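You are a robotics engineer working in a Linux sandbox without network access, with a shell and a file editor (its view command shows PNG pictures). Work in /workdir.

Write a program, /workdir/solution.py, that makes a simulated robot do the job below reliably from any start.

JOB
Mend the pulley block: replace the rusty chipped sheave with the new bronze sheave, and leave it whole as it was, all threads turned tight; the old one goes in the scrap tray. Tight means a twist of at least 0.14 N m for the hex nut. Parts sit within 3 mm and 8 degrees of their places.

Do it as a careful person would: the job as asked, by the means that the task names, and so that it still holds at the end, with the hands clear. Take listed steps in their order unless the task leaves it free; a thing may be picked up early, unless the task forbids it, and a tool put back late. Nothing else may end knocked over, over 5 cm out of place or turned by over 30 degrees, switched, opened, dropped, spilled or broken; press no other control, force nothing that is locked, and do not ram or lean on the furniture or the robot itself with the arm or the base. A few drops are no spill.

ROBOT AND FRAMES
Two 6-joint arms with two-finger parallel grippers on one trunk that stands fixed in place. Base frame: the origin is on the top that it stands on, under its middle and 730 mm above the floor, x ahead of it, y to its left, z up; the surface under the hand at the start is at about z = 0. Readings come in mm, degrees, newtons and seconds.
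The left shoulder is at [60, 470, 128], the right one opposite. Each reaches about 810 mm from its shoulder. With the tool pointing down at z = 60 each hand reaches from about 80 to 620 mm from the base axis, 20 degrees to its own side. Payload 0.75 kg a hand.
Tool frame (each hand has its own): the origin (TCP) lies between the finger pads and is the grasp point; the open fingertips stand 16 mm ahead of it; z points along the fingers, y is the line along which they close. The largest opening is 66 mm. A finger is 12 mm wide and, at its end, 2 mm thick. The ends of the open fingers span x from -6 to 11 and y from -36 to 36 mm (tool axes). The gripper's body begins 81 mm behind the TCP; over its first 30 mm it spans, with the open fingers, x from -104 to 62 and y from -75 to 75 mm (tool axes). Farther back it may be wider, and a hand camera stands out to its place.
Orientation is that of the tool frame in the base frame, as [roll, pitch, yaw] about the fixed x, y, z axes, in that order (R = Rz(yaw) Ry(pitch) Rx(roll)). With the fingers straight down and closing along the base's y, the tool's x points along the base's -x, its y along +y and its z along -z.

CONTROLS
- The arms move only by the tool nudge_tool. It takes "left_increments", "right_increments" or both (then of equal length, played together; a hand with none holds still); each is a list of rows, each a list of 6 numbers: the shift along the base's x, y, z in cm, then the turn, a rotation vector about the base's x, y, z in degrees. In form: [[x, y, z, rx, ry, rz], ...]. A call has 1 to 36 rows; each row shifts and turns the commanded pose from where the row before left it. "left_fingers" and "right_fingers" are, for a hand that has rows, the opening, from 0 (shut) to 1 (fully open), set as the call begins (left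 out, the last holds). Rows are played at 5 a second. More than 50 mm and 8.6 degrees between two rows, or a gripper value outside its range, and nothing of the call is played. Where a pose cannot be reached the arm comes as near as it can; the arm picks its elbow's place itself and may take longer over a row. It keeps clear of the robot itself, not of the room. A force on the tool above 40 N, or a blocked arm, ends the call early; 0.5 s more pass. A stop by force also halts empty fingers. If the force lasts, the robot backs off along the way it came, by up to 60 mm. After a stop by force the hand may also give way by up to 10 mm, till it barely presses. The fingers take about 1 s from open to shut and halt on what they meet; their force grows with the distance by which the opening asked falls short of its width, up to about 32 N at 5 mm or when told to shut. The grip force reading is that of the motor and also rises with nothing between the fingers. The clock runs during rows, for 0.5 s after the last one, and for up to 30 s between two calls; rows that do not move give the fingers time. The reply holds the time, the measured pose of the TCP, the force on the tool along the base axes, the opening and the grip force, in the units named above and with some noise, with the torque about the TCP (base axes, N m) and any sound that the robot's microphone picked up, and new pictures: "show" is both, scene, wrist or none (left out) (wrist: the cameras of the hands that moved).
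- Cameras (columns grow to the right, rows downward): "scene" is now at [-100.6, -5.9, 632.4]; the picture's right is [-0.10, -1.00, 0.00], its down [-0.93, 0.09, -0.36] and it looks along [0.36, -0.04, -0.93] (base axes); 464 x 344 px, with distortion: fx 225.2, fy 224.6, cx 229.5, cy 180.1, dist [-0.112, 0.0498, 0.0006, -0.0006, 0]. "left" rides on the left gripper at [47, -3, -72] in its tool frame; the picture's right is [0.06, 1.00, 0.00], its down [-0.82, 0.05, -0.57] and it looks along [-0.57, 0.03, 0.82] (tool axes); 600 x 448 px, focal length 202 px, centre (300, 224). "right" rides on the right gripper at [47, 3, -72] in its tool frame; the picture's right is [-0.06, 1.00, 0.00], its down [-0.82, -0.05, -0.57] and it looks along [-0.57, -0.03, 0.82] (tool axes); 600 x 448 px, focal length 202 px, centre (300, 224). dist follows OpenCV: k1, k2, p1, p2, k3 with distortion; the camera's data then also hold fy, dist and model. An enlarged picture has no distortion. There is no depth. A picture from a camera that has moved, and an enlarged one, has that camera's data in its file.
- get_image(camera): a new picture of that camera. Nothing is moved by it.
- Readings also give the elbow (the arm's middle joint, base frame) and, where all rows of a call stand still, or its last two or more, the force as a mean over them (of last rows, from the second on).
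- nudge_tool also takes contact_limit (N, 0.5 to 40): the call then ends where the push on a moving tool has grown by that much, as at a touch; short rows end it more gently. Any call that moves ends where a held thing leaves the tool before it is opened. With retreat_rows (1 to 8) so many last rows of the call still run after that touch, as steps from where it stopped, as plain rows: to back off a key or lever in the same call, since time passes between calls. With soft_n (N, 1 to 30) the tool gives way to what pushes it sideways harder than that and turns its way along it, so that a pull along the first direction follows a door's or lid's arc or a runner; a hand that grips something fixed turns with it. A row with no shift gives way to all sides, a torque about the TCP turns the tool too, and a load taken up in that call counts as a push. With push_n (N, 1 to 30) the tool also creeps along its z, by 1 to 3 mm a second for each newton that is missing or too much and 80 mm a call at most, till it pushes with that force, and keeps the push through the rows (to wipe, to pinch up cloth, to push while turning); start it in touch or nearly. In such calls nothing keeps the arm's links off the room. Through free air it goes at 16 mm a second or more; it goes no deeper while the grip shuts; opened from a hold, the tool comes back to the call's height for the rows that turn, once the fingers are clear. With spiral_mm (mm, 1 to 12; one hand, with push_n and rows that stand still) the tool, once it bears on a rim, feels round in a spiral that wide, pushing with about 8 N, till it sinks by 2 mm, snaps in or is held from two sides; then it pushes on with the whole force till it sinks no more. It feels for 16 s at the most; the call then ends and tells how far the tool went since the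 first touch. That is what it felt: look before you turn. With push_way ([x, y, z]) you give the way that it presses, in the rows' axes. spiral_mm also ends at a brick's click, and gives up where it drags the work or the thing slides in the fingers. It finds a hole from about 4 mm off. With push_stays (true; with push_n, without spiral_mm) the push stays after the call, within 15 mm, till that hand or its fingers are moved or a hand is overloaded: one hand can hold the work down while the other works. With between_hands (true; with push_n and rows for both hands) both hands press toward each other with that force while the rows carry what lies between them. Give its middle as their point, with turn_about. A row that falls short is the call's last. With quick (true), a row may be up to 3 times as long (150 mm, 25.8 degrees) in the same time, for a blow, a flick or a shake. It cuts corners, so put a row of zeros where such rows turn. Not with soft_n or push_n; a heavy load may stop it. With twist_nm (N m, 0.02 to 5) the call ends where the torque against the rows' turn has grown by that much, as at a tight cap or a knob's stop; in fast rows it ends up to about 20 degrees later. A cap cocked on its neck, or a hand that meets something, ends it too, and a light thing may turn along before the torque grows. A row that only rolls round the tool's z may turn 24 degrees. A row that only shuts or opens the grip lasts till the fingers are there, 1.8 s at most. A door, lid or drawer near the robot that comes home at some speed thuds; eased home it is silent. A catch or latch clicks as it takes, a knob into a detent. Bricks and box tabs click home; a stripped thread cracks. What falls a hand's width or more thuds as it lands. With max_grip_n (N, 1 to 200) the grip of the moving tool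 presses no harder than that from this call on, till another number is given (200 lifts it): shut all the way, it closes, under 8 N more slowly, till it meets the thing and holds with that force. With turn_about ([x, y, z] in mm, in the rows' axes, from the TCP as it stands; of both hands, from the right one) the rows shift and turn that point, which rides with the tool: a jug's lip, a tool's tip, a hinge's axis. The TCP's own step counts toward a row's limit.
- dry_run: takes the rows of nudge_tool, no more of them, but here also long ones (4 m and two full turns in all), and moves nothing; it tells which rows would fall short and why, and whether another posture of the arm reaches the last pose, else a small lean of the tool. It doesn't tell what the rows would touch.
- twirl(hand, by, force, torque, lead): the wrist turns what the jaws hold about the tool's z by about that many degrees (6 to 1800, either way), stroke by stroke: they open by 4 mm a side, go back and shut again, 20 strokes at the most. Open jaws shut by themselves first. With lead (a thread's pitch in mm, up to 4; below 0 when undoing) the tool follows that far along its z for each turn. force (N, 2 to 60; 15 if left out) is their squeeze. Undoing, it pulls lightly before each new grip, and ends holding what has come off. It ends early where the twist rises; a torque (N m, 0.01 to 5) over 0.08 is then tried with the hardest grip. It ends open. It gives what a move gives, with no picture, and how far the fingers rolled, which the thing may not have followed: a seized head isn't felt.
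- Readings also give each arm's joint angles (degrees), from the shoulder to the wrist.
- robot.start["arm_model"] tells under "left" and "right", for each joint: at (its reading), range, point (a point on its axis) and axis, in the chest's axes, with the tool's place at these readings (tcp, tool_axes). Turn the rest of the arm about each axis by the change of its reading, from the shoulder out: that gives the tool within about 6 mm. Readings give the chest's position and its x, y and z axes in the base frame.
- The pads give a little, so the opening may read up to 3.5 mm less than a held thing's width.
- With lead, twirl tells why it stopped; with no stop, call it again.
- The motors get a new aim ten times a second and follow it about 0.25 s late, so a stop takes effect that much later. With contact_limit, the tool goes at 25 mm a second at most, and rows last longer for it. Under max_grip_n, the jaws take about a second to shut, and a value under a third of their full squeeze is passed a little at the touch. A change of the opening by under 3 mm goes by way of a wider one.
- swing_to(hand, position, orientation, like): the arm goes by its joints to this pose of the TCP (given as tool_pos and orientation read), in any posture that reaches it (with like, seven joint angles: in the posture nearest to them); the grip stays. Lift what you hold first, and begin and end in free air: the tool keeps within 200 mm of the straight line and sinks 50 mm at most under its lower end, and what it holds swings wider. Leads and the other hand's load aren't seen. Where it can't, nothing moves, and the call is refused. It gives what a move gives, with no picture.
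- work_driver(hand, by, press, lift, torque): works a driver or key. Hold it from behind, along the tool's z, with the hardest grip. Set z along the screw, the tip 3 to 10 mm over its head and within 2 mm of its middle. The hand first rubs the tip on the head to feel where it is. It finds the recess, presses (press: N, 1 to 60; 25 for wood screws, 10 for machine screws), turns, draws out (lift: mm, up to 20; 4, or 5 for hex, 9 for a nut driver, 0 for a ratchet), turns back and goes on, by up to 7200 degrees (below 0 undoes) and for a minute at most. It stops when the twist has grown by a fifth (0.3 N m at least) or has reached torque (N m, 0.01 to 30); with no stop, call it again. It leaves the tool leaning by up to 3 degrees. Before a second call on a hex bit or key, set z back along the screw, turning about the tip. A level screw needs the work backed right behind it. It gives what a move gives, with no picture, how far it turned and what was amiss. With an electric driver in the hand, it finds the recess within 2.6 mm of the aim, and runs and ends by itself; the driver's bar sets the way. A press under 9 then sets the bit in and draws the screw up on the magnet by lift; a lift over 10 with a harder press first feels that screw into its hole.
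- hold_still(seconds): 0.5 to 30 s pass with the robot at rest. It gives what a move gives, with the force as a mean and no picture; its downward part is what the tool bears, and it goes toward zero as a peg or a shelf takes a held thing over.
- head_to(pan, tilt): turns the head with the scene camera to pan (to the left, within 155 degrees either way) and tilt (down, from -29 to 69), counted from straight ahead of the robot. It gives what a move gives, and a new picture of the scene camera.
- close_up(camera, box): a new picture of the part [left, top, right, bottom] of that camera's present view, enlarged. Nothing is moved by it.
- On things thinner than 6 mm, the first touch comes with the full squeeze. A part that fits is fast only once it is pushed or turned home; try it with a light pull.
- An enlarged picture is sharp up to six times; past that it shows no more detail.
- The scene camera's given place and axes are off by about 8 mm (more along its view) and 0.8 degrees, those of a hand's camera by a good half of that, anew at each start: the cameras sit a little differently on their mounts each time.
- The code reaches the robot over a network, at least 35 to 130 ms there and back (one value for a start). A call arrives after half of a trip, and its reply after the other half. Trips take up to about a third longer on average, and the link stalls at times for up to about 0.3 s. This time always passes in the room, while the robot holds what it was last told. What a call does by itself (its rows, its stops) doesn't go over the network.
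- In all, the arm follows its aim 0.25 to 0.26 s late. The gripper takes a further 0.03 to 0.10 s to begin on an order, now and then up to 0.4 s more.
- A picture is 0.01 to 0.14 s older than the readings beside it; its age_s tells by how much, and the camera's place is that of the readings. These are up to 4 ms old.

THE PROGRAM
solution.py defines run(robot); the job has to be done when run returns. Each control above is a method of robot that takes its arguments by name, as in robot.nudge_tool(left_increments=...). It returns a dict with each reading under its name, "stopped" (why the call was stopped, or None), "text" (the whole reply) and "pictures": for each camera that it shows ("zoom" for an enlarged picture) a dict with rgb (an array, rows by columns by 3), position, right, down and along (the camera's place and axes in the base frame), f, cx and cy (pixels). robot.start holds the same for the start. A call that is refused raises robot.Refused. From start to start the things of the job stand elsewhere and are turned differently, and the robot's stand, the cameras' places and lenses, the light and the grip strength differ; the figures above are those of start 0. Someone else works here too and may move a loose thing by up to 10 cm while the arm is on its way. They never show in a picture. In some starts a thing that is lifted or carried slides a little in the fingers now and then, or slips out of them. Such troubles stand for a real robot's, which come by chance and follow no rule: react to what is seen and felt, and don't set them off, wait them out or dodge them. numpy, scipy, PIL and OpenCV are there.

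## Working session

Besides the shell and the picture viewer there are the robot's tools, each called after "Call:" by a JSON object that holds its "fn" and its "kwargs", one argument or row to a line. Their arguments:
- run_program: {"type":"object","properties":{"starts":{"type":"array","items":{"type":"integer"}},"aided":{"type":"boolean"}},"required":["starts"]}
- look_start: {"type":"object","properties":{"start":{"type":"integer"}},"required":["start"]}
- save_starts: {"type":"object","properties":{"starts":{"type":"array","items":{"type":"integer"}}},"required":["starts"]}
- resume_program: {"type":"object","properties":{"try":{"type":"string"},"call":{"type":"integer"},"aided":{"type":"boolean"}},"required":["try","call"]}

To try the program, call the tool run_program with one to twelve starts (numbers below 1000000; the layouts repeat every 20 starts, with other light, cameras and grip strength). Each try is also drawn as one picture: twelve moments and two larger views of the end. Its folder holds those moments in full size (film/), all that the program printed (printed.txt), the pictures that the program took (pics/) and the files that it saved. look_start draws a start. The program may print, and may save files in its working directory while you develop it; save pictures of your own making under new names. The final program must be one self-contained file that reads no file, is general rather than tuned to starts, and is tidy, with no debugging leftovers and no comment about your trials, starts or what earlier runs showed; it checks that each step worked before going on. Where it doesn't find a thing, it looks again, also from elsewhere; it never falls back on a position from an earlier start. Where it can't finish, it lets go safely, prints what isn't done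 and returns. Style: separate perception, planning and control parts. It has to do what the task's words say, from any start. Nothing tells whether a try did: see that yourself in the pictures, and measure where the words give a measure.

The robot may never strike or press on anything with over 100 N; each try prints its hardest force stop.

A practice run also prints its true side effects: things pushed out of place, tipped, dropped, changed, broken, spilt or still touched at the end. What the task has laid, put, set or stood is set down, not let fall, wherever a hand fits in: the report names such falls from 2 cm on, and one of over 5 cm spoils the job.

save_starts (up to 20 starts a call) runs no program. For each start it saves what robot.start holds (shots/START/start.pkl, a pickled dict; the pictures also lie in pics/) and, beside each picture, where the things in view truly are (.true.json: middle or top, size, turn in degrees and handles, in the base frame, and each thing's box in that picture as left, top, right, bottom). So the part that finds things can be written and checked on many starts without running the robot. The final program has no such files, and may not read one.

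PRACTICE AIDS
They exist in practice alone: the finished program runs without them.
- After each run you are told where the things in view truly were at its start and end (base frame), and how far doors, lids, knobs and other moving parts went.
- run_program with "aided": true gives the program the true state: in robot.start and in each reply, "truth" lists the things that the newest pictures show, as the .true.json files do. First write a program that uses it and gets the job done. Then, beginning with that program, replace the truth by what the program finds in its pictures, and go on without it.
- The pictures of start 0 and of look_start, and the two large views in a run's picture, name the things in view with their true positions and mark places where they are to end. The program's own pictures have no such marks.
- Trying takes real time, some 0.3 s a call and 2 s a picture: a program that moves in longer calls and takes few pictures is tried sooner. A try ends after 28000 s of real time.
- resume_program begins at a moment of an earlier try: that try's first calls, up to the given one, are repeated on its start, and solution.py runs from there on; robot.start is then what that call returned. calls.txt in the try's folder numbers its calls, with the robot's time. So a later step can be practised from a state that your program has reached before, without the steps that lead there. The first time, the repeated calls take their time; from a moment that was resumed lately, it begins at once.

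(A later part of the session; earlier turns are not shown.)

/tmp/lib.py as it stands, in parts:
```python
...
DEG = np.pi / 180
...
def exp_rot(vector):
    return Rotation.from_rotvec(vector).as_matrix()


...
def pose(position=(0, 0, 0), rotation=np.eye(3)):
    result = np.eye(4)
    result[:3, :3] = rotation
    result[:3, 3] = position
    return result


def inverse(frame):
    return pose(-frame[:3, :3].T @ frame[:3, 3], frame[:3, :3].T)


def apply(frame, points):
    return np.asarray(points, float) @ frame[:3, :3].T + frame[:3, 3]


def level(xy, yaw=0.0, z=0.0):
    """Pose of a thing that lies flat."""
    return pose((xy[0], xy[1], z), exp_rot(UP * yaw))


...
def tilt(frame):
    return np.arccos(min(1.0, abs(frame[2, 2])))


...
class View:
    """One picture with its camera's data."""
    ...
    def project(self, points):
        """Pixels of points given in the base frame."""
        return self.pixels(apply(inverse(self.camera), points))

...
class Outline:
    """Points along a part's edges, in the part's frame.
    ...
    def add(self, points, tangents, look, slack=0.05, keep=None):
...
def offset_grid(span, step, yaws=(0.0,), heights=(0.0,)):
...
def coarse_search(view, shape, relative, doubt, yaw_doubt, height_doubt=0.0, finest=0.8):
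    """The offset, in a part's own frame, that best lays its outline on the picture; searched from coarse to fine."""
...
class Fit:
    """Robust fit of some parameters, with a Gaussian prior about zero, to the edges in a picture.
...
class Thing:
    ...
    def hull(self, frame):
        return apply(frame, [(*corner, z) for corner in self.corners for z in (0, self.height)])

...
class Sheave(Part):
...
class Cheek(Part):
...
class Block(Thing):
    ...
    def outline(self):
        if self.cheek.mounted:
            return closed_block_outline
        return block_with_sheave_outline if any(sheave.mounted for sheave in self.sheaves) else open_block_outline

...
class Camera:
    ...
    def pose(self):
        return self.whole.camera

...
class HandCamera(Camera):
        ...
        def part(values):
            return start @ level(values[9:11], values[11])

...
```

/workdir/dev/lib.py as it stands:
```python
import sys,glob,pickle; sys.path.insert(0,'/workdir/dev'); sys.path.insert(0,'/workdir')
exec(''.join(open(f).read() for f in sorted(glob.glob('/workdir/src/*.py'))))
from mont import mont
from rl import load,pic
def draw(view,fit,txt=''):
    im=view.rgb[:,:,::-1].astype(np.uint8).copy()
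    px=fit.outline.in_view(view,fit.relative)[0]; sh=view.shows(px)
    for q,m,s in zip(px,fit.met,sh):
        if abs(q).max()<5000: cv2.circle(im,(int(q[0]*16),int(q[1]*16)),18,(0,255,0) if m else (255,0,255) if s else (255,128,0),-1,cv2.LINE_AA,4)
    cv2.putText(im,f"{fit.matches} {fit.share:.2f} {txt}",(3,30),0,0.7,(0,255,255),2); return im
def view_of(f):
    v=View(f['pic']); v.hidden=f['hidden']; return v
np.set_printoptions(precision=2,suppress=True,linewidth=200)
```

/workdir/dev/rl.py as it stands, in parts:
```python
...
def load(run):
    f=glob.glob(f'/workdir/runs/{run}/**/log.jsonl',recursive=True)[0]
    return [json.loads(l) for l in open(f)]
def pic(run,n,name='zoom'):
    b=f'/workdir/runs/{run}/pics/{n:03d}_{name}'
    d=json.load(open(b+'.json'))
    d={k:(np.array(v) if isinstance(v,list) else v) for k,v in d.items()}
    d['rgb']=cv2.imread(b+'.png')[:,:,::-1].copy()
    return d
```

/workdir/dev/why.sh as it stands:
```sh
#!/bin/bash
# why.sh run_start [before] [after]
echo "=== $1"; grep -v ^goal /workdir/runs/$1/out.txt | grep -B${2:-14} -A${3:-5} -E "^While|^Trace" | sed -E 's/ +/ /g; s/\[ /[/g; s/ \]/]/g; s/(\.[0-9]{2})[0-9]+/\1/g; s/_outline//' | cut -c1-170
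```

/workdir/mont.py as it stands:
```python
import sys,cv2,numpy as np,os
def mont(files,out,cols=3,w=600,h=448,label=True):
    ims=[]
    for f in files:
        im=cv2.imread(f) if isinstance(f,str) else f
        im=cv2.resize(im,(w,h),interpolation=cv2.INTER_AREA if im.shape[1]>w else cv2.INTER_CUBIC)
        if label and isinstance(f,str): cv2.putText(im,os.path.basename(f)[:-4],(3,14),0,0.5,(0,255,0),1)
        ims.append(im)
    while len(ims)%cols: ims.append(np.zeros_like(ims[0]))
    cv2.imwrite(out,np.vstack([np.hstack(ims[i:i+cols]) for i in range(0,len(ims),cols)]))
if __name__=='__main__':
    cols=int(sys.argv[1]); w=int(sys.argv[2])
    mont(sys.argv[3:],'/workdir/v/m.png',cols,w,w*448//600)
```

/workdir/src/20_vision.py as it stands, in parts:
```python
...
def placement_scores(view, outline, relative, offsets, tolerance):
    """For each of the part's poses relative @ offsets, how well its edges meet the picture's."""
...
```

Call:
{"fn": "run_program", "kwargs": {
  "starts": [31,39,40,41,42,43,44,45,46,47,48,49],
  "aided": true
}}

```text
start 31: the program ran to its end; ended at 769 s after 488 calls; force stops 0; side effects: none; picture: runs/021_start31/film.png
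truly, at the start (base frame, mm): hook block middle [311.0, -17.0, 26.0], turned -40.0 degrees; new bronze sheave middle [110.0, 207.0, 10.0], turned 139.0 degrees; upper cheek middle [274.0, 11.0, 35.0], turned -40.0 degrees; hex nut middle [239.0, 41.0, 44.0], turned -40.0 degrees; hex nut middle [309.0, -18.0, 44.0], turned -40.0 degrees; rusty chipped sheave middle [274.0, 11.0, 17.0], turned -40.0 degrees; scrap top [240.0, -238.0, 4.0], turned -117.0 degrees; spanner middle [330.0, 195.0, 4.0], turned 29.0 degrees; scrap tray middle [240.0, -238.0, 13.0], turned -117.0 degrees; pulley block leaflet middle [645.0, -65.0, 133.0], turned -98.0 degrees
truly, at the end (base frame, mm): hook block middle [305.0, -11.0, 26.0], turned -45.0 degrees; upper cheek middle [271.0, 21.0, 35.0], turned -45.0 degrees; hex nut middle [239.0, 53.0, 44.0], turned -125.0 degrees; hex nut middle [304.0, -12.0, 44.0], turned 118.0 degrees; rusty chipped sheave middle [240.0, -237.0, 14.0], turned -74.0 degrees; scrap top [240.0, -238.0, 4.0], turned -117.0 degrees; scrap tray middle [240.0, -238.0, 13.0], turned -117.0 degrees; spanner middle [330.0, 195.0, 4.0], turned 29.0 degrees; hank of rope middle [670.0, 430.0, 44.0], turned -78.0 degrees
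The pulley block is mended.

start 39: the program ran to its end; ended at 637 s after 393 calls; force stops 0; side effects: none; picture: runs/021_start39/film.png
truly, at the start (base frame, mm): hook block middle [308.0, -54.0, 26.0], turned -51.0 degrees; new bronze sheave middle [95.0, 61.0, 10.0], turned -60.0 degrees; upper cheek middle [277.0, -18.0, 35.0], turned -51.0 degrees; hex nut middle [248.0, 18.0, 44.0], turned -51.0 degrees; hex nut middle [306.0, -54.0, 44.0], turned -51.0 degrees; rusty chipped sheave middle [277.0, -18.0, 17.0], turned -51.0 degrees; scrap top [281.0, -298.0, 4.0], turned -106.0 degrees; spanner middle [301.0, 91.0, 4.0], turned -1.0 degrees; pulley block leaflet middle [579.0, -14.0, 133.0], turned -79.0 degrees; scrap tray middle [281.0, -298.0, 13.0], turned -106.0 degrees
truly, at the end (base frame, mm): hook block middle [308.0, -55.0, 26.0], turned -50.0 degrees; new bronze sheave middle [95.0, 61.0, 10.0], turned -60.0 degrees; upper cheek middle [235.0, -56.0, 19.0], turned -61.0 degrees; hex nut middle [170.0, -19.0, 3.0], turned 156.0 degrees; hex nut middle [247.0, -120.0, 3.0], turned 175.0 degrees; rusty chipped sheave middle [277.0, -20.0, 17.0], turned -50.0 degrees; scrap top [281.0, -298.0, 4.0], turned -106.0 degrees; scrap tray middle [281.0, -298.0, 13.0], turned -106.0 degrees; spanner middle [301.0, 91.0, 4.0], turned -1.0 degrees; hank of rope middle [670.0, 380.0, 44.0], turned -78.0 degrees
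 the upper cheek: the upper cheek is nowhere to be seen.
While trying to take off the upper cheek: the upper cheek is nowhere to be seen.
While trying to take off the upper cheek: the upper cheek is nowhere to be seen.
Not done: take off the upper cheek; put the rusty sheave in the scrap tray; put on the bronze sheave; put on the upper cheek; screw the first nut tight; screw the second nut tight.

start 40: the program ran to its end; ended at 808 s after 551 calls; force stops 0; side effects: none; picture: runs/021_start40/film.png
truly, at the start (base frame, mm): hook block middle [125.0, 39.0, 26.0], turned -77.0 degrees; new bronze sheave middle [305.0, -16.0, 10.0], turned -66.0 degrees; upper cheek middle [112.0, 84.0, 35.0], turned -77.0 degrees; scrap top [190.0, -181.0, 4.0], turned -59.0 degrees; spanner middle [336.0, 217.0, 4.0], turned -6.0 degrees; pulley block leaflet middle [552.0, 92.0, 133.0], turned -89.0 degrees; scrap tray middle [190.0, -181.0, 13.0], turned -59.0 degrees; hank of rope middle [620.0, 480.0, 44.0], turned -78.0 degrees
truly, at the end (base frame, mm): hook block middle [125.0, 37.0, 26.0], turned -79.0 degrees; new bronze sheave middle [115.0, 82.0, 17.0], turned -86.0 degrees; upper cheek middle [115.0, 83.0, 34.0], turned -79.0 degrees; hex nut middle [106.0, 127.0, 44.0], turned -105.0 degrees; rusty chipped sheave middle [191.0, -181.0, 14.0], turned -105.0 degrees; scrap top [190.0, -181.0, 4.0], turned -59.0 degrees; spanner middle [336.0, 217.0, 4.0], turned -6.0 degrees; scrap tray middle [190.0, -181.0, 13.0], turned -59.0 degrees; hank of rope middle [620.0, 480.0, 44.0], turned -78.0 degrees; pulley block leaflet middle [552.0, 92.0, 133.0], turned -89.0 degrees
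The pulley block is mended.

start 41: the program ran to its end; ended at 463 s after 351 calls; force stops 0; side effects: none; picture: runs/021_start41/film.png
truly, at the start (base frame, mm): hook block middle [324.0, -54.0, 26.0], turned -117.0 degrees; new bronze sheave middle [199.0, 251.0, 10.0], turned 140.0 degrees; upper cheek middle [344.0, -12.0, 35.0], turned -117.0 degrees; hex nut middle [365.0, 29.0, 44.0], turned -117.0 degrees; hex nut middle [323.0, -53.0, 44.0], turned -117.0 degrees; rusty chipped sheave middle [344.0, -12.0, 17.0], turned -117.0 degrees; scrap top [115.0, -251.0, 4.0], turned -52.0 degrees; spanner middle [301.0, 147.0, 4.0], turned 0.0 degrees; pulley block leaflet middle [610.0, -56.0, 133.0], turned -98.0 degrees; scrap tray middle [115.0, -251.0, 13.0], turned -52.0 degrees
truly, at the end (base frame, mm): hook block middle [324.0, -54.0, 26.0], turned -115.0 degrees; new bronze sheave middle [199.0, 251.0, 10.0], turned 140.0 degrees; upper cheek middle [175.0, 17.0, 6.0], turned -116.0 degrees; hex nut middle [285.0, 62.0, 3.0], turned 118.0 degrees; hex nut middle [254.0, -10.0, 3.0], turned 125.0 degrees; rusty chipped sheave middle [276.0, -71.0, 21.0], turned -124.0 degrees; scrap top [115.0, -251.0, 4.0], turned -52.0 degrees; scrap tray middle [115.0, -251.0, 13.0], turned -52.0 degrees; spanner middle [301.0, 147.0, 4.0], turned 0.0 degrees; hank of rope middle [670.0, 380.0, 44.0], turned -78.0 degrees
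 scrap tray: the rusty sheave is nowhere to be seen.
While trying to put the rusty sheave in the scrap tray: the rusty sheave is nowhere to be seen.
While trying to put the rusty sheave in the scrap tray: the rusty sheave is nowhere to be seen.
Not done: put the rusty sheave in the scrap tray; put on the bronze sheave; put on the upper cheek; screw the first nut tight; screw the second nut tight.

start 42: the program ran to its end; ended at 525 s after 348 calls; force stops 0; side effects: none; picture: runs/021_start42/film.png
truly, at the start (base frame, mm): hook block middle [328.0, -68.0, 26.0], turned -128.0 degrees; new bronze sheave middle [105.0, 302.0, 10.0], turned -116.0 degrees; upper cheek middle [355.0, -30.0, 35.0], turned -128.0 degrees; hex nut middle [383.0, 7.0, 44.0], turned -128.0 degrees; hex nut middle [326.0, -66.0, 44.0], turned -128.0 degrees; rusty chipped sheave middle [355.0, -30.0, 17.0], turned -128.0 degrees; scrap top [211.0, -271.0, 4.0], turned -104.0 degrees; spanner middle [261.0, 132.0, 4.0], turned 35.0 degrees; scrap tray middle [211.0, -271.0, 13.0], turned -104.0 degrees; pulley block leaflet middle [611.0, -107.0, 133.0], turned -108.0 degrees
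truly, at the end (base frame, mm): hook block middle [327.0, -68.0, 26.0], turned -127.0 degrees; new bronze sheave middle [354.0, -29.0, 17.0], turned -152.0 degrees; upper cheek middle [395.0, -76.0, 10.0], turned -154.0 degrees; hex nut middle [318.0, 57.0, 3.0], turned 54.0 degrees; hex nut middle [255.0, -24.0, 3.0], turned 117.0 degrees; rusty chipped sheave middle [210.0, -272.0, 14.0], turned -149.0 degrees; scrap top [211.0, -271.0, 4.0], turned -104.0 degrees; scrap tray middle [211.0, -271.0, 13.0], turned -104.0 degrees; spanner middle [261.0, 132.0, 4.0], turned 35.0 degrees; hank of rope middle [670.0, 380.0, 44.0], turned -78.0 degrees; pulley block leaflet middle [611.0, -107.0, 133.0], turned -108.0 degrees

While trying to put on the upper cheek: the right arm was stopped on its way.
While trying to put on the upper cheek: the right arm was stopped on its way.
While trying to put on the upper cheek: the upper cheek is not where it was.
While trying to put on the upper cheek: the upper cheek is not where it was.
Not done: put on the upper cheek; screw the first nut tight; screw the second nut tight.

start 43: the program ran to its end; ended at 785 s after 516 calls; force stops 0; side effects: none; picture: runs/021_start43/film.png
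truly, at the start (base frame, mm): hook block middle [218.0, -82.0, 26.0], turned -92.0 degrees; new bronze sheave middle [270.0, 229.0, 10.0], turned -125.0 degrees; upper cheek middle [218.0, -35.0, 35.0], turned -92.0 degrees; hex nut middle [220.0, 11.0, 44.0], turned -92.0 degrees; hex nut middle [216.0, -81.0, 44.0], turned -92.0 degrees; rusty chipped sheave middle [218.0, -35.0, 17.0], turned -92.0 degrees; scrap top [355.0, -228.0, 4.0], turned -82.0 degrees; spanner middle [340.0, 72.0, 4.0], turned 5.0 degrees; scrap tray middle [355.0, -228.0, 13.0], turned -82.0 degrees; pulley block leaflet middle [576.0, -108.0, 133.0], turned -81.0 degrees
truly, at the end (base frame, mm): hook block middle [214.0, -84.0, 26.0], turned -97.0 degrees; new bronze sheave middle [217.0, -38.0, 17.0], turned -151.0 degrees; upper cheek middle [217.0, -38.0, 34.0], turned -97.0 degrees; hex nut middle [212.0, -84.0, 44.0], turned -177.0 degrees; rusty chipped sheave middle [355.0, -228.0, 14.0], turned -129.0 degrees; scrap top [355.0, -228.0, 4.0], turned -82.0 degrees; scrap tray middle [355.0, -228.0, 13.0], turned -82.0 degrees; spanner middle [340.0, 72.0, 4.0], turned 5.0 degrees; pulley block leaflet middle [576.0, -108.0, 133.0], turned -81.0 degrees; hank of rope middle [670.0, 380.0, 44.0], turned -78.0 degrees
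The pulley block is mended.

start 44: the program ran to its end; ended at 419 s after 307 calls; force stops 0; side effects: none; picture: runs/021_start44/film.png
truly, at the start (base frame, mm): hook block middle [223.0, -68.0, 26.0], turned -54.0 degrees; new bronze sheave middle [196.0, 257.0, 10.0], turned -131.0 degrees; upper cheek middle [195.0, -31.0, 35.0], turned -54.0 degrees; scrap top [194.0, -282.0, 4.0], turned -74.0 degrees; pulley block leaflet middle [489.0, 10.0, 133.0], turned -92.0 degrees; spanner middle [262.0, 127.0, 4.0], turned 7.0 degrees; scrap tray middle [194.0, -282.0, 13.0], turned -74.0 degrees
truly, at the end (base frame, mm): hook block middle [222.0, -68.0, 26.0], turned -56.0 degrees; new bronze sheave middle [196.0, 257.0, 10.0], turned -131.0 degrees; upper cheek middle [89.0, -151.0, 6.0], turned -55.0 degrees; hex nut middle [139.0, 74.0, 3.0], turned -169.0 degrees; hex nut middle [144.0, -106.0, 3.0], turned -175.0 degrees; rusty chipped sheave middle [186.0, -250.0, 26.0], turned -56.0 degrees; scrap top [194.0, -282.0, 4.0], turned -74.0 degrees; scrap tray middle [194.0, -282.0, 13.0], turned -74.0 degrees; spanner middle [262.0, 127.0, 4.0], turned 7.0 degrees; hank of rope middle [670.0, 380.0, 44.0], turned -78.0 degrees; pulley block leaflet middle [489.0, 10.0, 133.0], turned -92.0 degrees
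 scrap tray: the rusty sheave is nowhere to be seen.
While trying to put the rusty sheave in the scrap tray: the rusty sheave is nowhere to be seen.
While trying to put the rusty sheave in the scrap tray: the rusty sheave is nowhere to be seen.
Not done: put the rusty sheave in the scrap tray; put on the bronze sheave; put on the upper cheek; screw the first nut tight; screw the second nut tight.

start 45: the program ran to its end; ended at 741 s after 481 calls; force stops 0; side effects: none; picture: runs/021_start45/film.png
truly, at the start (base frame, mm): hook block middle [173.0, 77.0, 26.0], turned -87.0 degrees; new bronze sheave middle [320.0, 94.0, 10.0], turned 106.0 degrees; upper cheek middle [169.0, 123.0, 35.0], turned -87.0 degrees; scrap top [339.0, -123.0, 4.0], turned -124.0 degrees; scrap tray middle [339.0, -123.0, 13.0], turned -124.0 degrees; spanner middle [315.0, 274.0, 4.0], turned -4.0 degrees; pulley block leaflet middle [671.0, 131.0, 133.0], turned -98.0 degrees; hank of rope middle [720.0, 530.0, 44.0], turned -78.0 degrees
truly, at the end (base frame, mm): hook block middle [172.0, 77.0, 26.0], turned -90.0 degrees; new bronze sheave middle [169.0, 124.0, 17.0], turned 79.0 degrees; upper cheek middle [169.0, 123.0, 34.0], turned -90.0 degrees; hex nut middle [169.0, 170.0, 44.0], turned -141.0 degrees; rusty chipped sheave middle [339.0, -123.0, 14.0], turned -79.0 degrees; scrap top [339.0, -123.0, 4.0], turned -124.0 degrees; spanner middle [315.0, 274.0, 4.0], turned -4.0 degrees; scrap tray middle [339.0, -123.0, 13.0], turned -124.0 degrees
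The pulley block is mended.

start 46: the program ran to its end; ended at 796 s after 495 calls; force stops 0; side effects: none; picture: runs/021_start46/film.png
truly, at the start (base frame, mm): hook block middle [253.0, 7.0, 26.0], turned -148.0 degrees; new bronze sheave middle [186.0, 282.0, 10.0], turned -28.0 degrees; upper cheek middle [292.0, 33.0, 35.0], turned -148.0 degrees; hex nut middle [331.0, 58.0, 44.0], turned -148.0 degrees; hex nut middle [253.0, 9.0, 44.0], turned -148.0 degrees; rusty chipped sheave middle [292.0, 33.0, 17.0], turned -148.0 degrees; scrap top [289.0, -268.0, 4.0], turned -105.0 degrees; spanner middle [257.0, 145.0, 4.0], turned 10.0 degrees; scrap tray middle [289.0, -268.0, 13.0], turned -105.0 degrees; pulley block leaflet middle [608.0, -13.0, 133.0], turned -99.0 degrees
truly, at the end (base frame, mm): hook block middle [253.0, 8.0, 26.0], turned -151.0 degrees; new bronze sheave middle [292.0, 32.0, 17.0], turned 34.0 degrees; upper cheek middle [293.0, 32.0, 34.0], turned -150.0 degrees; hex nut middle [332.0, 54.0, 44.0], turned 128.0 degrees; hex nut middle [252.0, 10.0, 44.0], turned 8.0 degrees; rusty chipped sheave middle [290.0, -268.0, 14.0], turned -150.0 degrees; scrap top [289.0, -268.0, 4.0], turned -105.0 degrees; scrap tray middle [289.0, -268.0, 13.0], turned -105.0 degrees; spanner middle [257.0, 145.0, 4.0], turned 10.0 degrees
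The pulley block is mended.

start 47: the program ran to its end; ended at 757 s after 509 calls; force stops 0; side effects: none; picture: runs/021_start47/film.png
truly, at the start (base frame, mm): hook block middle [383.0, 5.0, 26.0], turned -57.0 degrees; new bronze sheave middle [244.0, 368.0, 10.0], turned 128.0 degrees; upper cheek middle [356.0, 43.0, 35.0], turned -57.0 degrees; hex nut middle [331.0, 82.0, 44.0], turned -57.0 degrees; hex nut middle [381.0, 5.0, 44.0], turned -57.0 degrees; rusty chipped sheave middle [356.0, 43.0, 17.0], turned -57.0 degrees; scrap top [239.0, -224.0, 4.0], turned -98.0 degrees; spanner middle [303.0, 234.0, 4.0], turned 38.0 degrees; scrap tray middle [239.0, -224.0, 13.0], turned -98.0 degrees; pulley block leaflet middle [650.0, 102.0, 133.0], turned -86.0 degrees
truly, at the end (base frame, mm): hook block middle [383.0, 5.0, 26.0], turned -58.0 degrees; new bronze sheave middle [357.0, 43.0, 17.0], turned 99.0 degrees; upper cheek middle [357.0, 43.0, 35.0], turned -58.0 degrees; hex nut middle [332.0, 82.0, 44.0], turned -137.0 degrees; hex nut middle [381.0, 4.0, 44.0], turned -76.0 degrees; rusty chipped sheave middle [240.0, -224.0, 14.0], turned -109.0 degrees; scrap top [239.0, -224.0, 4.0], turned -98.0 degrees; spanner middle [303.0, 234.0, 4.0], turned 38.0 degrees; scrap tray middle [239.0, -224.0, 13.0], turned -98.0 degrees
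The pulley block is mended.

start 48: the program ran to its end; ended at 544 s after 335 calls; force stops 0; side effects: none; picture: runs/021_start48/film.png
truly, at the start (base frame, mm): hook block middle [406.0, -119.0, 26.0], turned -99.0 degrees; new bronze sheave middle [301.0, 128.0, 10.0], turned -165.0 degrees; upper cheek middle [411.0, -72.0, 35.0], turned -99.0 degrees; hex nut middle [404.0, -118.0, 44.0], turned -99.0 degrees; rusty chipped sheave middle [411.0, -72.0, 17.0], turned -99.0 degrees; scrap top [184.0, -128.0, 4.0], turned -84.0 degrees; spanner middle [221.0, 39.0, 4.0], turned -5.0 degrees; scrap tray middle [184.0, -128.0, 13.0], turned -84.0 degrees; pulley block leaflet middle [631.0, -243.0, 133.0], turned -76.0 degrees
truly, at the end (base frame, mm): hook block middle [406.0, -119.0, 26.0], turned -97.0 degrees; new bronze sheave middle [301.0, 128.0, 10.0], turned -165.0 degrees; upper cheek middle [348.0, -157.0, 17.0], turned -119.0 degrees; hex nut middle [328.0, -43.0, 3.0], turned 109.0 degrees; hex nut middle [321.0, -116.0, 3.0], turned 105.0 degrees; rusty chipped sheave middle [410.0, -72.0, 17.0], turned -97.0 degrees; scrap top [184.0, -128.0, 4.0], turned -84.0 degrees; scrap tray middle [184.0, -128.0, 13.0], turned -84.0 degrees; pulley block leaflet middle [631.0, -243.0, 133.0], turned -76.0 degrees; spanner middle [221.0, 39.0, 4.0], turned -5.0 degrees
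 the upper cheek: the upper cheek is nowhere to be seen.
While trying to take off the upper cheek: the upper cheek is nowhere to be seen.
While trying to take off the upper cheek: the upper cheek is nowhere to be seen.
Not done: take off the upper cheek; put the rusty sheave in the scrap tray; put on the bronze sheave; put on the upper cheek; screw the first nut tight; screw the second nut tight.

start 49: the program ran to its end; ended at 755 s after 476 calls; force stops 0; side effects: none; picture: runs/021_start49/film.png
truly, at the start (base frame, mm): hook block middle [302.0, -101.0, 26.0], turned -72.0 degrees; new bronze sheave middle [110.0, 154.0, 10.0], turned -43.0 degrees; upper cheek middle [286.0, -57.0, 35.0], turned -72.0 degrees; hex nut middle [272.0, -13.0, 44.0], turned -72.0 degrees; hex nut middle [300.0, -101.0, 44.0], turned -72.0 degrees; scrap top [242.0, -312.0, 4.0], turned -82.0 degrees; spanner middle [258.0, 67.0, 4.0], turned -6.0 degrees; scrap tray middle [242.0, -312.0, 13.0], turned -82.0 degrees; pulley block leaflet middle [582.0, -132.0, 133.0], turned -75.0 degrees; hank of rope middle [670.0, 330.0, 44.0], turned -78.0 degrees
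truly, at the end (base frame, mm): hook block middle [301.0, -101.0, 26.0], turned -74.0 degrees; new bronze sheave middle [286.0, -56.0, 17.0], turned -1.0 degrees; upper cheek middle [285.0, -56.0, 35.0], turned -74.0 degrees; hex nut middle [273.0, -12.0, 44.0], turned 178.0 degrees; hex nut middle [299.0, -101.0, 44.0], turned -149.0 degrees; rusty chipped sheave middle [241.0, -312.0, 14.0], turned -129.0 degrees; scrap top [242.0, -312.0, 4.0], turned -82.0 degrees; scrap tray middle [242.0, -312.0, 13.0], turned -82.0 degrees; spanner middle [258.0, 67.0, 4.0], turned -6.0 degrees; pulley block leaflet middle [582.0, -132.0, 133.0], turned -75.0 degrees; hank of rope middle [670.0, 330.0, 44.0], turned -78.0 degrees
The pulley block is mended.
```

```bash
cd /workdir && for s in 39 41 42 44 48; do dev/why.sh 021_start$s 5 0 | head -7; done; grep -h "^While" runs/021_start{31,40,43,45,46,47,49}/out.txt; grep -c "left the tool" runs/021*/out.txt; ls runs/021_start39/film
```

```text
=== 021_start39
 [179] fit cheek n=250 share=0.93
 [179] fit cheek n=251 share=0.93
 [179] grip upper cheek [3.3 -0.1 21.9] lean [0.2 0.2] changed [0. -0.1 0.1] [0.1 0.2 -0.1]
 [180] nudge_tool t=290.8: stopped in row 10 (right hand): the held thing left the tool
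 [181] r move to [133.8 -125.4 61.9] err [19.6 16.5 5.7] [0.8 -0.3 -0.8] F [1.1 2.3 -2.2] w 0.0 STOP
While trying to take off the upper cheek: the right arm was stopped on its way.
=== 021_start41
 [207] fit sheave n=101 share=0.96
 [207] fit sheave n=102 share=0.97
 [207] grip rusty sheave [2.3 -0.2 18.] lean [-0.1 0.2] changed [0.1 -0.2 -0.] [0.2 0.1 0.]
 [208] nudge_tool t=338.3: stopped in row 11 (right hand): the held thing left the tool
 [209] r move to [125.8 -264.7 58.] err [98.6 109. 2.5] [0.3 -0. -11.7] F [1.5 3.5 -1.8] w 0.0 STOP
While trying to put the rusty sheave in the scrap tray: the right arm was stopped on its way.
=== 021_start42
 [284] fit cheek n=351 share=0.96
 [284] look upper cheek at [162.6 -114.1] 52.5 moved [-2.5 -0.2] -0.4 tool z 88.8 tilt 0.7
 [285] r move to [167. -111.5 35.] err [1.7 -0.8 0.] [0. -0. 0.1] F [-0.2 -1.4 -0.8] w 40.0 
 [286] fit cheek n=30 share=0.10
 [287] fit cheek n=27 share=0.09
While trying to put on the upper cheek: the upper cheek is not where it was.
=== 021_start44
 [181] fit sheave n=98 share=0.94
 [181] fit sheave n=98 share=0.94
 [181] grip rusty sheave [1.7 0.1 19.2] lean [0.2 -0.3] changed [-0.4 0.1 -0.] [-0.2 0. -0.]
 [182] nudge_tool t=303.0: stopped in row 14 (right hand): the held thing left the tool
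 [183] r move to [212.6 -291.2 59.2] err [0.7 1.9 2.] [0.3 -0.1 0.1] F [-0.9 -1.5 -2.8] w 0.0 STOP
While trying to put the rusty sheave in the scrap tray: the right arm was stopped on its way.
=== 021_start48
 [171] fit cheek n=263 share=0.91
 [171] fit cheek n=262 share=0.90
 [171] grip upper cheek [3.5 -0. 22.7] lean [0.4 0.] changed [-0.1 -0. 0.2] [0. -0.1 -0.]
 [172] nudge_tool t=271.0: stopped in row 8 (right hand): the held thing left the tool
 [173] r move to [296.4 -284.4 62.6] err [62. 117.8 29.9] [0.9 -1.2 1.1] F [-0.2 1.1 -1.1] w 0.0 STOP
While trying to take off the upper cheek: the right arm was stopped on its way.
runs/021_start31/out.txt:0
runs/021_start39/out.txt:1
runs/021_start40/out.txt:0
runs/021_start41/out.txt:1
runs/021_start42/out.txt:2
runs/021_start43/out.txt:0
runs/021_start44/out.txt:1
runs/021_start45/out.txt:0
runs/021_start46/out.txt:0
runs/021_start47/out.txt:0
runs/021_start48/out.txt:1
runs/021_start49/out.txt:0
00_0s.png
01_37s.png
02_73s.png
03_115s.png
04_157s.png
05_224s.png
06_298s.png
07_373s.png
08_473s.png
09_517s.png
10_563s.png
11_637s.png
```

```bash
cd /workdir && cat dev/rl.py; cat > /tmp/t7.py <<'E'
import sys; sys.path.insert(0,'/workdir/dev')
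from lib import *
import json
for s in 39,41,42,44,48:
    L=load(f'021_start{s}')
    for e in L:
        if 'left the tool' in e['r'].get('text',''): print(s,e['n'],len(list(e['kw'].values())[0]),[l for l in e['r']['text'].split('\n') if not l.startswith(('left_','right_','chest','head'))])
    e=[e for e in L if e['r'].get('truth')][-1]
    print(json.dumps([t for t in e['r']['truth'] if 'cheek' in str(t) or 'rusty' in str(t)])[:700])
E
python3 /tmp/t7.py; python3 mont.py 3 530 runs/021_start{39,41,42,44,48}/film/11*
```

```text
import json,numpy as np,cv2,glob,os
def load(run):
    f=glob.glob(f'/workdir/runs/{run}/**/log.jsonl',recursive=True)[0]
    return [json.loads(l) for l in open(f)]
def pic(run,n,name='zoom'):
    b=f'/workdir/runs/{run}/pics/{n:03d}_{name}'
    d=json.load(open(b+'.json'))
    d={k:(np.array(v) if isinstance(v,list) else v) for k,v in d.items()}
    d['rgb']=cv2.imread(b+'.png')[:,:,::-1].copy()
    return d
39 180 11 ['clock: 290.8', "right joints allow a turn about the tool's z of: [230.0, -120.0]", 'stopped in row 10 (right hand): the held thing left the tool; the commanded pose is now the measured one']
[{"name": "upper cheek", "centre": [235.0, -56.0, 19.0], "size": [132.0, 58.0, 12.0], "yaw": -61.0, "tilt": 28, "foot_top_z": [0.0, 38.0]}, {"name": "rusty chipped sheave", "centre": [277.0, -20.0, 17.0], "size": [56.0, 56.0, 20.0], "yaw": -50.0, "tilt": 0, "foot_top_z": [7.0, 27.0]}]
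41 208 17 ['clock: 338.3', "right joints allow a turn about the tool's z of: [170.0, -170.0]", 'stopped in row 11 (right hand): the held thing left the tool; the commanded pose is now the measured one']
[{"name": "upper cheek", "centre": [175.0, 17.0, 6.0], "size": [132.0, 58.0, 12.0], "yaw": -116.0, "tilt": 0, "foot_top_z": [0.0, 12.0]}, {"name": "rusty chipped sheave", "centre": [276.0, -71.0, 21.0], "size": [56.0, 56.0, 20.0], "yaw": -124.0, "tilt": 28, "foot_top_z": [-6.0, 49.0]}]
42 306 16 ['clock: 469.4', "right joints allow a turn about the tool's z of: [170.0, -180.0]", 'stopped in row 11 (right hand): the held thing left the tool; the commanded pose is now the measured one']
42 324 13 ['clock: 494.0', "right joints allow a turn about the tool's z of: [170.0, -170.0]", 'stopped in row 11 (right hand): the held thing left the tool; the commanded pose is now the measured one']
[{"name": "upper cheek", "centre": [395.0, -76.0, 10.0], "size": [132.0, 58.0, 12.0], "yaw": -154.0, "tilt": 6, "foot_top_z": [-1.0, 21.0]}, {"name": "rusty chipped sheave", "centre": [210.0, -272.0, 14.0], "size": [56.0, 56.0, 20.0], "yaw": -149.0, "tilt": 0, "foot_top_z": [4.0, 24.0]}]
44 182 14 ['clock: 303.0', "right joints allow a turn about the tool's z of: [270.0, -70.0]", 'stopped in row 14 (right hand): the held thing left the tool; the commanded pose is now the measured one']
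[{"name": "upper cheek", "centre": [89.0, -151.0, 6.0], "size": [132.0, 58.0, 12.0], "yaw": -55.0, "tilt": 0, "foot_top_z": [0.0, 12.0]}, {"name": "rusty chipped sheave", "centre": [186.0, -250.0, 26.0], "size": [56.0, 56.0, 20.0], "yaw": -56.0, "tilt": 31, "foot_top_z": [0.0, 53.0]}]
48 172 13 ['clock: 271.0', "right joints allow a turn about the tool's z of: [210.0, -130.0]", 'stopped in row 8 (right hand): the held thing left the tool; the commanded pose is now the measured one']
[{"name": "upper cheek", "centre": [348.0, -157.0, 17.0], "size": [132.0, 58.0, 12.0], "yaw": -119.0, "tilt": 23, "foot_top_z": [0.0, 34.0]}, {"name": "rusty chipped sheave", "centre": [410.0, -72.0, 17.0], "size": [56.0, 56.0, 20.0], "yaw": -97.0, "tilt": 0, "foot_top_z": [7.0, 27.0]}]
```

View /workdir/v/m.png

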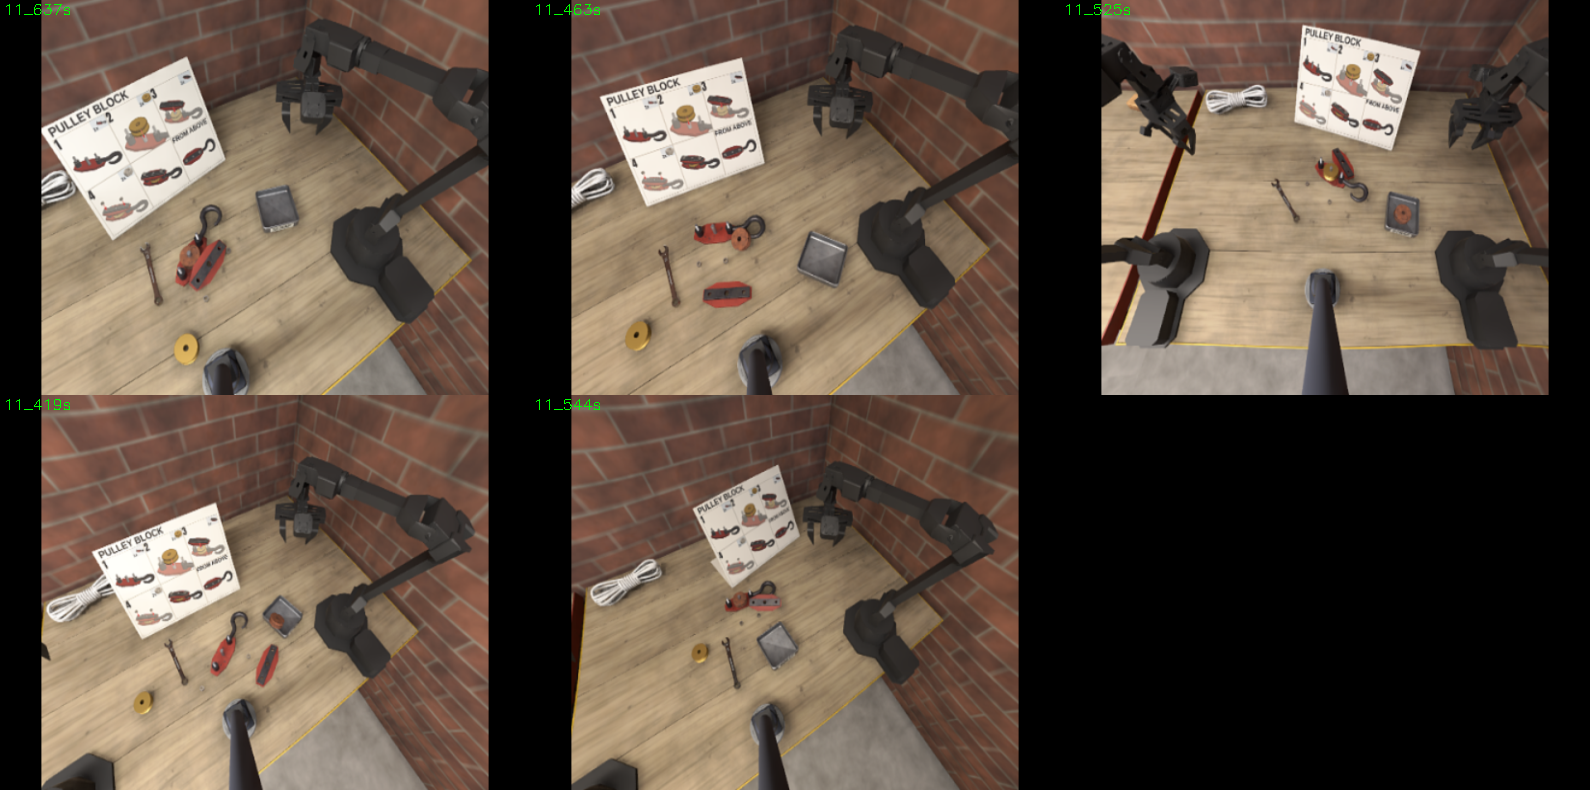

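```bash
cd /workdir && python3 - <<'E'
import pickle,numpy as np
s=pickle.load(open('shots/0/start.pkl','rb')); print(s['arm_model']['right']['range'])
E
cat > /tmp/t8.py <<'E'
import sys; sys.path.insert(0,'/workdir/dev')
from lib import *
import os
out=[]
for run in sys.argv[2:]:
    L=load(run); nums=sorted({int(os.path.basename(f).split('_')[0]) for f in glob.glob(f'/workdir/runs/{run}/pics/*.png')})
    seen=set()
    for e in L:
        if e['call']!='close_up': continue
        for t in e['r'].get('truth') or []:
            if t.get('tilt',0)>4 and ('cheek' in t['name'] or 'sheave' in t['name']):
                p=pic(run,nums[e['pic']]); v=View(p); px=v.project(np.array(t['centre'])); d=np.linalg.norm(v.camera[:3,3]-t['centre'])
                r=t['size'][0]/2*v.focal[0]/d
                key=(e['kw']['camera'],tuple(np.round(v.camera[:3,3]/40)),tuple(t['centre']))
                if (px>r).all() and (px<v.size-r).all() and key not in seen:
                    seen.add(key); out.append(dict(run=run,n=e['n'],cam=e['kw']['camera'],pic=p,t=t)); print(run,e['n'],e['kw']['camera'],t['name'],t['tilt'],round(d),round(v.focal[0]/d,1))
pickle.dump(out,open(sys.argv[1],'wb'))
E
python3 /tmp/t8.py /tmp/tilt.pkl 016_start17 021_start{39,41,42,44,48}
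```

```text
[[-175.0, 175.0], [-104.0, 70.0], [0.0, 0.0], [2.0, 178.0], [-175.0, 175.0], [-105.0, 126.0], [-175.0, 175.0]]
016_start17 155 scene upper cheek 6 724 1.6
016_start17 161 right upper cheek 6 198 1.6
016_start17 165 right upper cheek 6 153 1.3
016_start17 174 right upper cheek 6 242 0.8
016_start17 205 left upper cheek 6 194 1.6
016_start17 224 right upper cheek 6 161 2.2
021_start39 187 scene upper cheek 28 704 1.3
021_start39 196 scene upper cheek 28 716 1.3
021_start39 202 scene upper cheek 28 710 1.4
021_start39 216 left upper cheek 28 289 1.4
021_start39 225 right upper cheek 28 230 1.7
021_start39 236 right upper cheek 28 279 1.6
021_start41 215 scene rusty chipped sheave 28 723 1.5
021_start41 221 scene rusty chipped sheave 28 736 1.8
021_start41 224 scene rusty chipped sheave 28 729 1.9
021_start41 232 left rusty chipped sheave 28 316 2.8
021_start41 237 right rusty chipped sheave 28 238 2.8
021_start41 246 right rusty chipped sheave 28 243 3.8
021_start42 330 scene upper cheek 6 799 1.2
021_start42 336 right upper cheek 6 160 2.2
021_start44 190 scene rusty chipped sheave 31 718 1.6
021_start44 194 scene rusty chipped sheave 31 741 1.4
021_start44 197 scene rusty chipped sheave 31 714 1.6
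021_start44 206 right rusty chipped sheave 31 223 2.8
021_start44 212 right rusty chipped sheave 31 251 2.5
021_start48 179 scene upper cheek 23 778 1.4
021_start48 186 scene upper cheek 23 795 1.1
021_start48 193 scene upper cheek 23 779 1.5
021_start48 207 right upper cheek 23 227 1.9
021_start48 213 right upper cheek 23 229 2.1
021_start48 292 right upper cheek 23 229 2.1
021_start48 325 right upper cheek 23 227 2.1
```

```bash
cd /workdir && cat > /tmp/t9.py <<'E'
import sys; sys.path.insert(0,'/workdir/dev')
from lib import *
import time
F=pickle.load(open('/tmp/tilt.pkl','rb'))
def thinned(o,n):
    r=Outline(o.least_share); k=max(1,len(o.points)//n)
    r.points,r.tangents,r.looks,r.slack=o.points[::k],o.tangents[::k],o.looks[::k],o.slack[::k]; return r
def fit_leaning(view,shape,guess,doubt,height_doubt):
    relative=inverse(view.camera)@guess
    start=relative@coarse_search(view,shape,relative,doubt,YD,height_doubt)
    fit=Fit(view,shape,lambda v: start@pose(v[:3],exp_rot(v[3:])),np.diag([20,20,20,.3,.3,.3 if YD else .01])**2,np.zeros(6),(4,3,2,1.5,1.0,0.6,0.4))
    return view.camera@fit.relative,fit
def search(view,part,middle,doubt,K=8):
    leans=[(x,y,0) for x in range(-60,61,15) for y in range(-60,61,15) if np.hypot(x,y)<=60]
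    yaws=np.arange(0,part.period+1e-3-6*DEG*bool(part.period),6*DEG)
    shifts=offset_grid(doubt,2.5); res=[]
    for lean in leans:
        for yaw in yaws:
            turned=pose((0,0,0),exp_rot(np.array(lean)*DEG))@level((0,0),yaw,-part.height/2)
            h=-part.hull(turned)[:,2].min()
            if h>36: continue
            guess=level(middle,0,h)@turned
            relative=inverse(view.camera)@guess; eye=inverse(relative)[:3,3]
            if eye[2]<0.3*np.linalg.norm(eye): continue
            offsets=inverse(turned)@shifts@turned
            s=placement_scores(view,thinned(part.outline(eye),80),relative,offsets,2.0)
            res.append((s.max(),guess@offsets[s.argmax()]))
    res.sort(key=lambda r:-r[0])
    fits=[fit_leaning(view,part.outline,g,3.0,0) for _,g in res[:K]]
    return len(res),fits
ims=[]
for f in F:
    if f['cam']!='scene' and len(sys.argv)<2: continue
    if f['cam']=='scene' and len(sys.argv)>1: continue
    v=View(f['pic']); t=f['t']; part=Cheek() if 'cheek' in t['name'] else Sheave('s','rust',False)
    YD=4*DEG*bool(part.period)
    t0=time.time(); n,fits=search(v,part,np.array(t['centre'][:2])+(8,-6),25.0)
    found,fit=max(fits,key=lambda r:r[1].share)
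    print(f['run'][-2:],f['n'],n,round(time.time()-t0,1),'s',np.array([r[1].share for r in fits]),'tilt',round(tilt(found)/DEG),t['tilt'],apply(found,(0,0,part.height/2))-t['centre'],flush=True)
    ims.append(draw(v,fit,f"{f['run'][-2:]} {f['n']}"))
import os; os.system('rm -f /tmp/i*.png')
for i,im in enumerate(ims): cv2.imwrite(f'/tmp/i{i:02d}.png',im)
E
python3 /tmp/t9.py; python3 mont.py 5 320 /tmp/i??.png
```

```text
17 155 654 3.5 s [0.91 0.91 0.92 0.91 0.55 0.91 0.55 0.91] tilt 5 6 [13.57 -0.8  -4.87]
39 187 654 3.5 s [0.99 0.99 0.99 0.99 0.99 0.7  0.99 0.99] tilt 27 28 [-11.87  -4.2    5.05]
39 196 659 3.5 s [0.96 0.96 0.96 0.96 0.96 0.67 0.96 0.67] tilt 27 28 [-11.48 -10.42   6.12]
39 202 654 3.5 s [1. 1. 1. 1. 1. 1. 1. 1.] tilt 27 28 [-11.14   2.57   4.15]
41 215 42 0.3 s [0.99 0.98 0.99 0.98 0.98 0.99 0.63 0.59] tilt 28 28 [ 0.94 -7.11 12.52]
41 221 41 0.3 s [0.98 0.99 0.98 0.97 0.98 0.98 0.62 0.7 ] tilt 27 28 [ 5.52 -9.15  9.39]
41 224 42 0.3 s [0.98 0.98 0.98 0.98 0.99 0.98 0.56 0.98] tilt 28 28 [-3.33 -3.74  9.5 ]
42 330 636 3.3 s [0.84 0.84 0.84 0.61 0.84 0.43 0.55 0.6 ] tilt 6 6 [ 3.15 -1.7   8.37]
44 190 42 0.3 s [0.8  0.77 0.83 0.91 0.48 0.37 0.35 0.39] tilt 28 31 [ 20.43 -10.08  -3.4 ]
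44 194 42 0.3 s [0.71 0.73 0.71 0.38 0.4  0.73 0.36 0.35] tilt 29 31 [ 29.37  -4.81 -11.18]
44 197 43 0.3 s [0.78 0.9  0.79 0.75 0.45 0.79 0.39 0.43] tilt 28 31 [ 12.71 -18.23  -4.39]
48 179 628 3.4 s [0.97 0.97 0.97 0.97 0.97 0.97 0.97 0.97] tilt 24 23 [ 0.05 -4.45 -4.4 ]
48 186 628 3.5 s [0.97 0.97 0.97 0.97 0.97 0.97 0.96 0.96] tilt 24 23 [ 3.36 -2.7  -6.21]
48 193 635 3.4 s [0.97 0.97 0.97 0.97 0.97 0.97 0.97 0.97] tilt 25 23 [-0.89 -4.93 -4.72]
```

View /workdir/v/m.png

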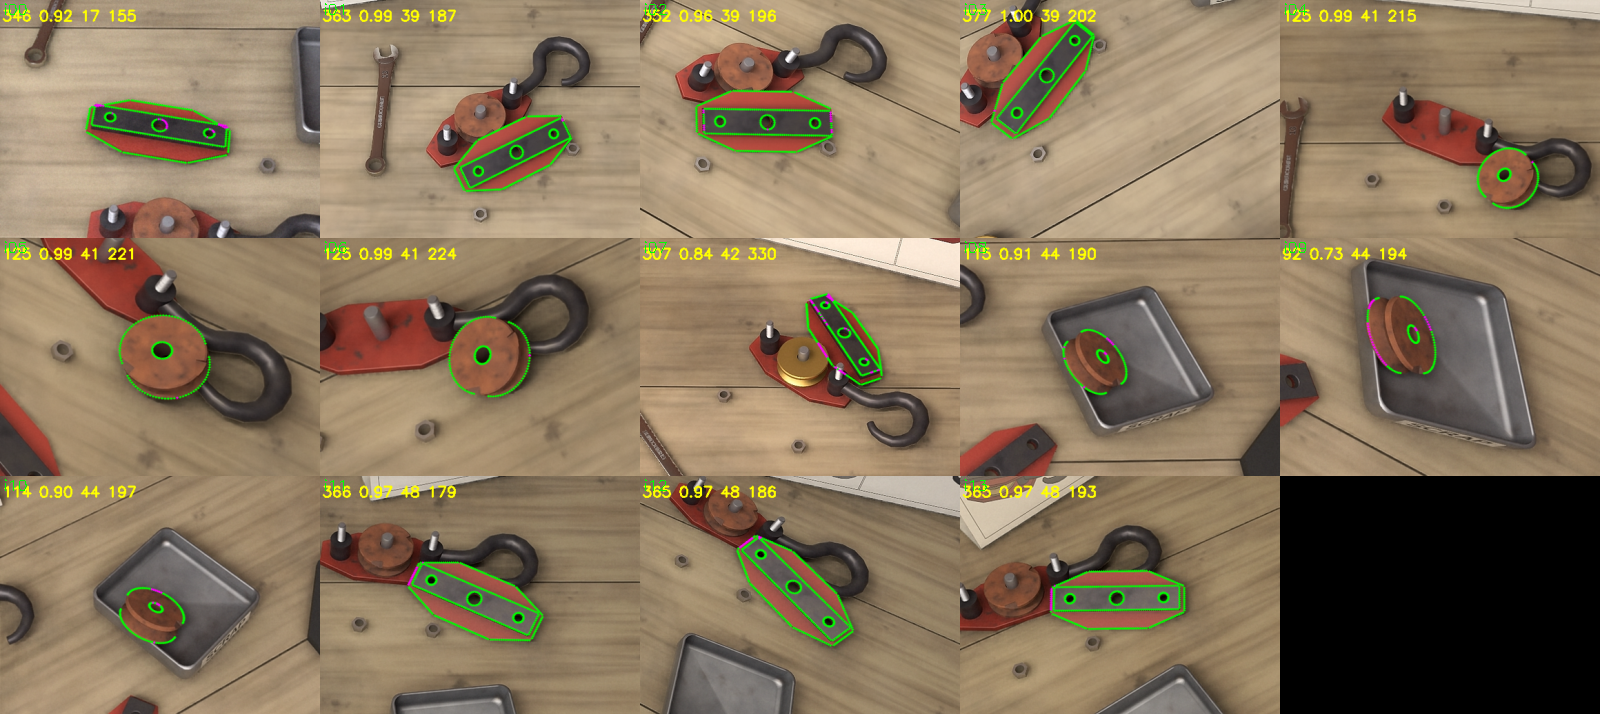

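```bash
cd /workdir && python3 /tmp/t9.py hand; python3 mont.py 6 266 /tmp/i??.png
```

```text
17 161 597 3.4 s [0.59 0.59 0.59 0.23 0.24 0.27 0.24 0.36] tilt 8 6 [-3.83 -7.49 -0.75]
17 165 488 2.8 s [0.49 0.54 0.48 0.2  0.21 0.18 0.32 0.18] tilt 8 6 [-2.36 -9.01 -0.33]
17 174 425 2.3 s [0.38 0.38 0.2  0.3  0.35 0.29 0.27 0.27] tilt 33 6 [27.7  29.48 15.04]
17 205 611 3.4 s [0.74 0.62 0.75 0.38 0.76 0.75 0.75 0.66] tilt 5 6 [5.51 0.28 6.3 ]
17 224 707 4.1 s [0.97 0.97 0.97 0.97 0.97 0.97 0.97 0.48] tilt 7 6 [-1.81  2.28  1.79]
39 216 611 3.5 s [0.29 0.61 0.79 0.79 0.79 0.79 0.77 0.41] tilt 27 28 [-10.4  -16.41   3.56]
39 225 714 4.1 s [0.95 0.95 0.95 0.95 0.95 0.95 0.95 0.96] tilt 29 28 [ 7.9  -1.45  2.24]
39 236 628 3.4 s [0.76 0.59 0.64 0.38 0.59 0.44 0.76 0.33] tilt 28 28 [ 5.81 -9.54  0.7 ]
41 232 38 0.3 s [0.79 0.93 0.29 0.4  0.81 0.44 0.42 0.42] tilt 27 28 [-8.35 12.81 -9.76]
41 237 48 0.4 s [0.85 0.84 0.72 0.85 0.84 0.52 0.73 0.38] tilt 30 28 [23.75 -4.14 -0.77]
41 246 46 0.4 s [0.79 0.78 0.63 0.79 0.79 0.29 0.79 0.29] tilt 31 28 [18.07  1.41 -3.36]
42 336 703 4.0 s [0.94 0.95 0.94 0.94 0.95 0.94 0.95 0.94] tilt 8 6 [-7.27  1.75  4.04]
44 206 49 0.4 s [0.69 0.7  0.43 0.68 0.44 0.79 0.68 0.59] tilt 32 31 [2.84 1.27 8.57]
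44 212 41 0.4 s [0.63 0.59 0.66 0.23 0.21 0.17 0.29 0.22] tilt 31 31 [6.11 3.28 5.19]
48 207 714 4.0 s [0.92 0.93 0.93 0.93 0.93 0.35 0.93 0.93] tilt 27 23 [ 7.62 -8.65 -1.69]
48 213 714 3.9 s [0.92 0.93 0.93 0.93 0.93 0.93 0.93 0.93] tilt 27 23 [ 8.97 -7.75  0.45]
48 292 714 3.9 s [0.92 0.92 0.92 0.92 0.92 0.91 0.92 0.91] tilt 27 23 [ 8.82 -7.86  0.66]
48 325 714 4.0 s [0.9  0.91 0.92 0.9  0.9  0.91 0.34 0.91] tilt 27 23 [ 7.57 -8.64 -1.35]
```

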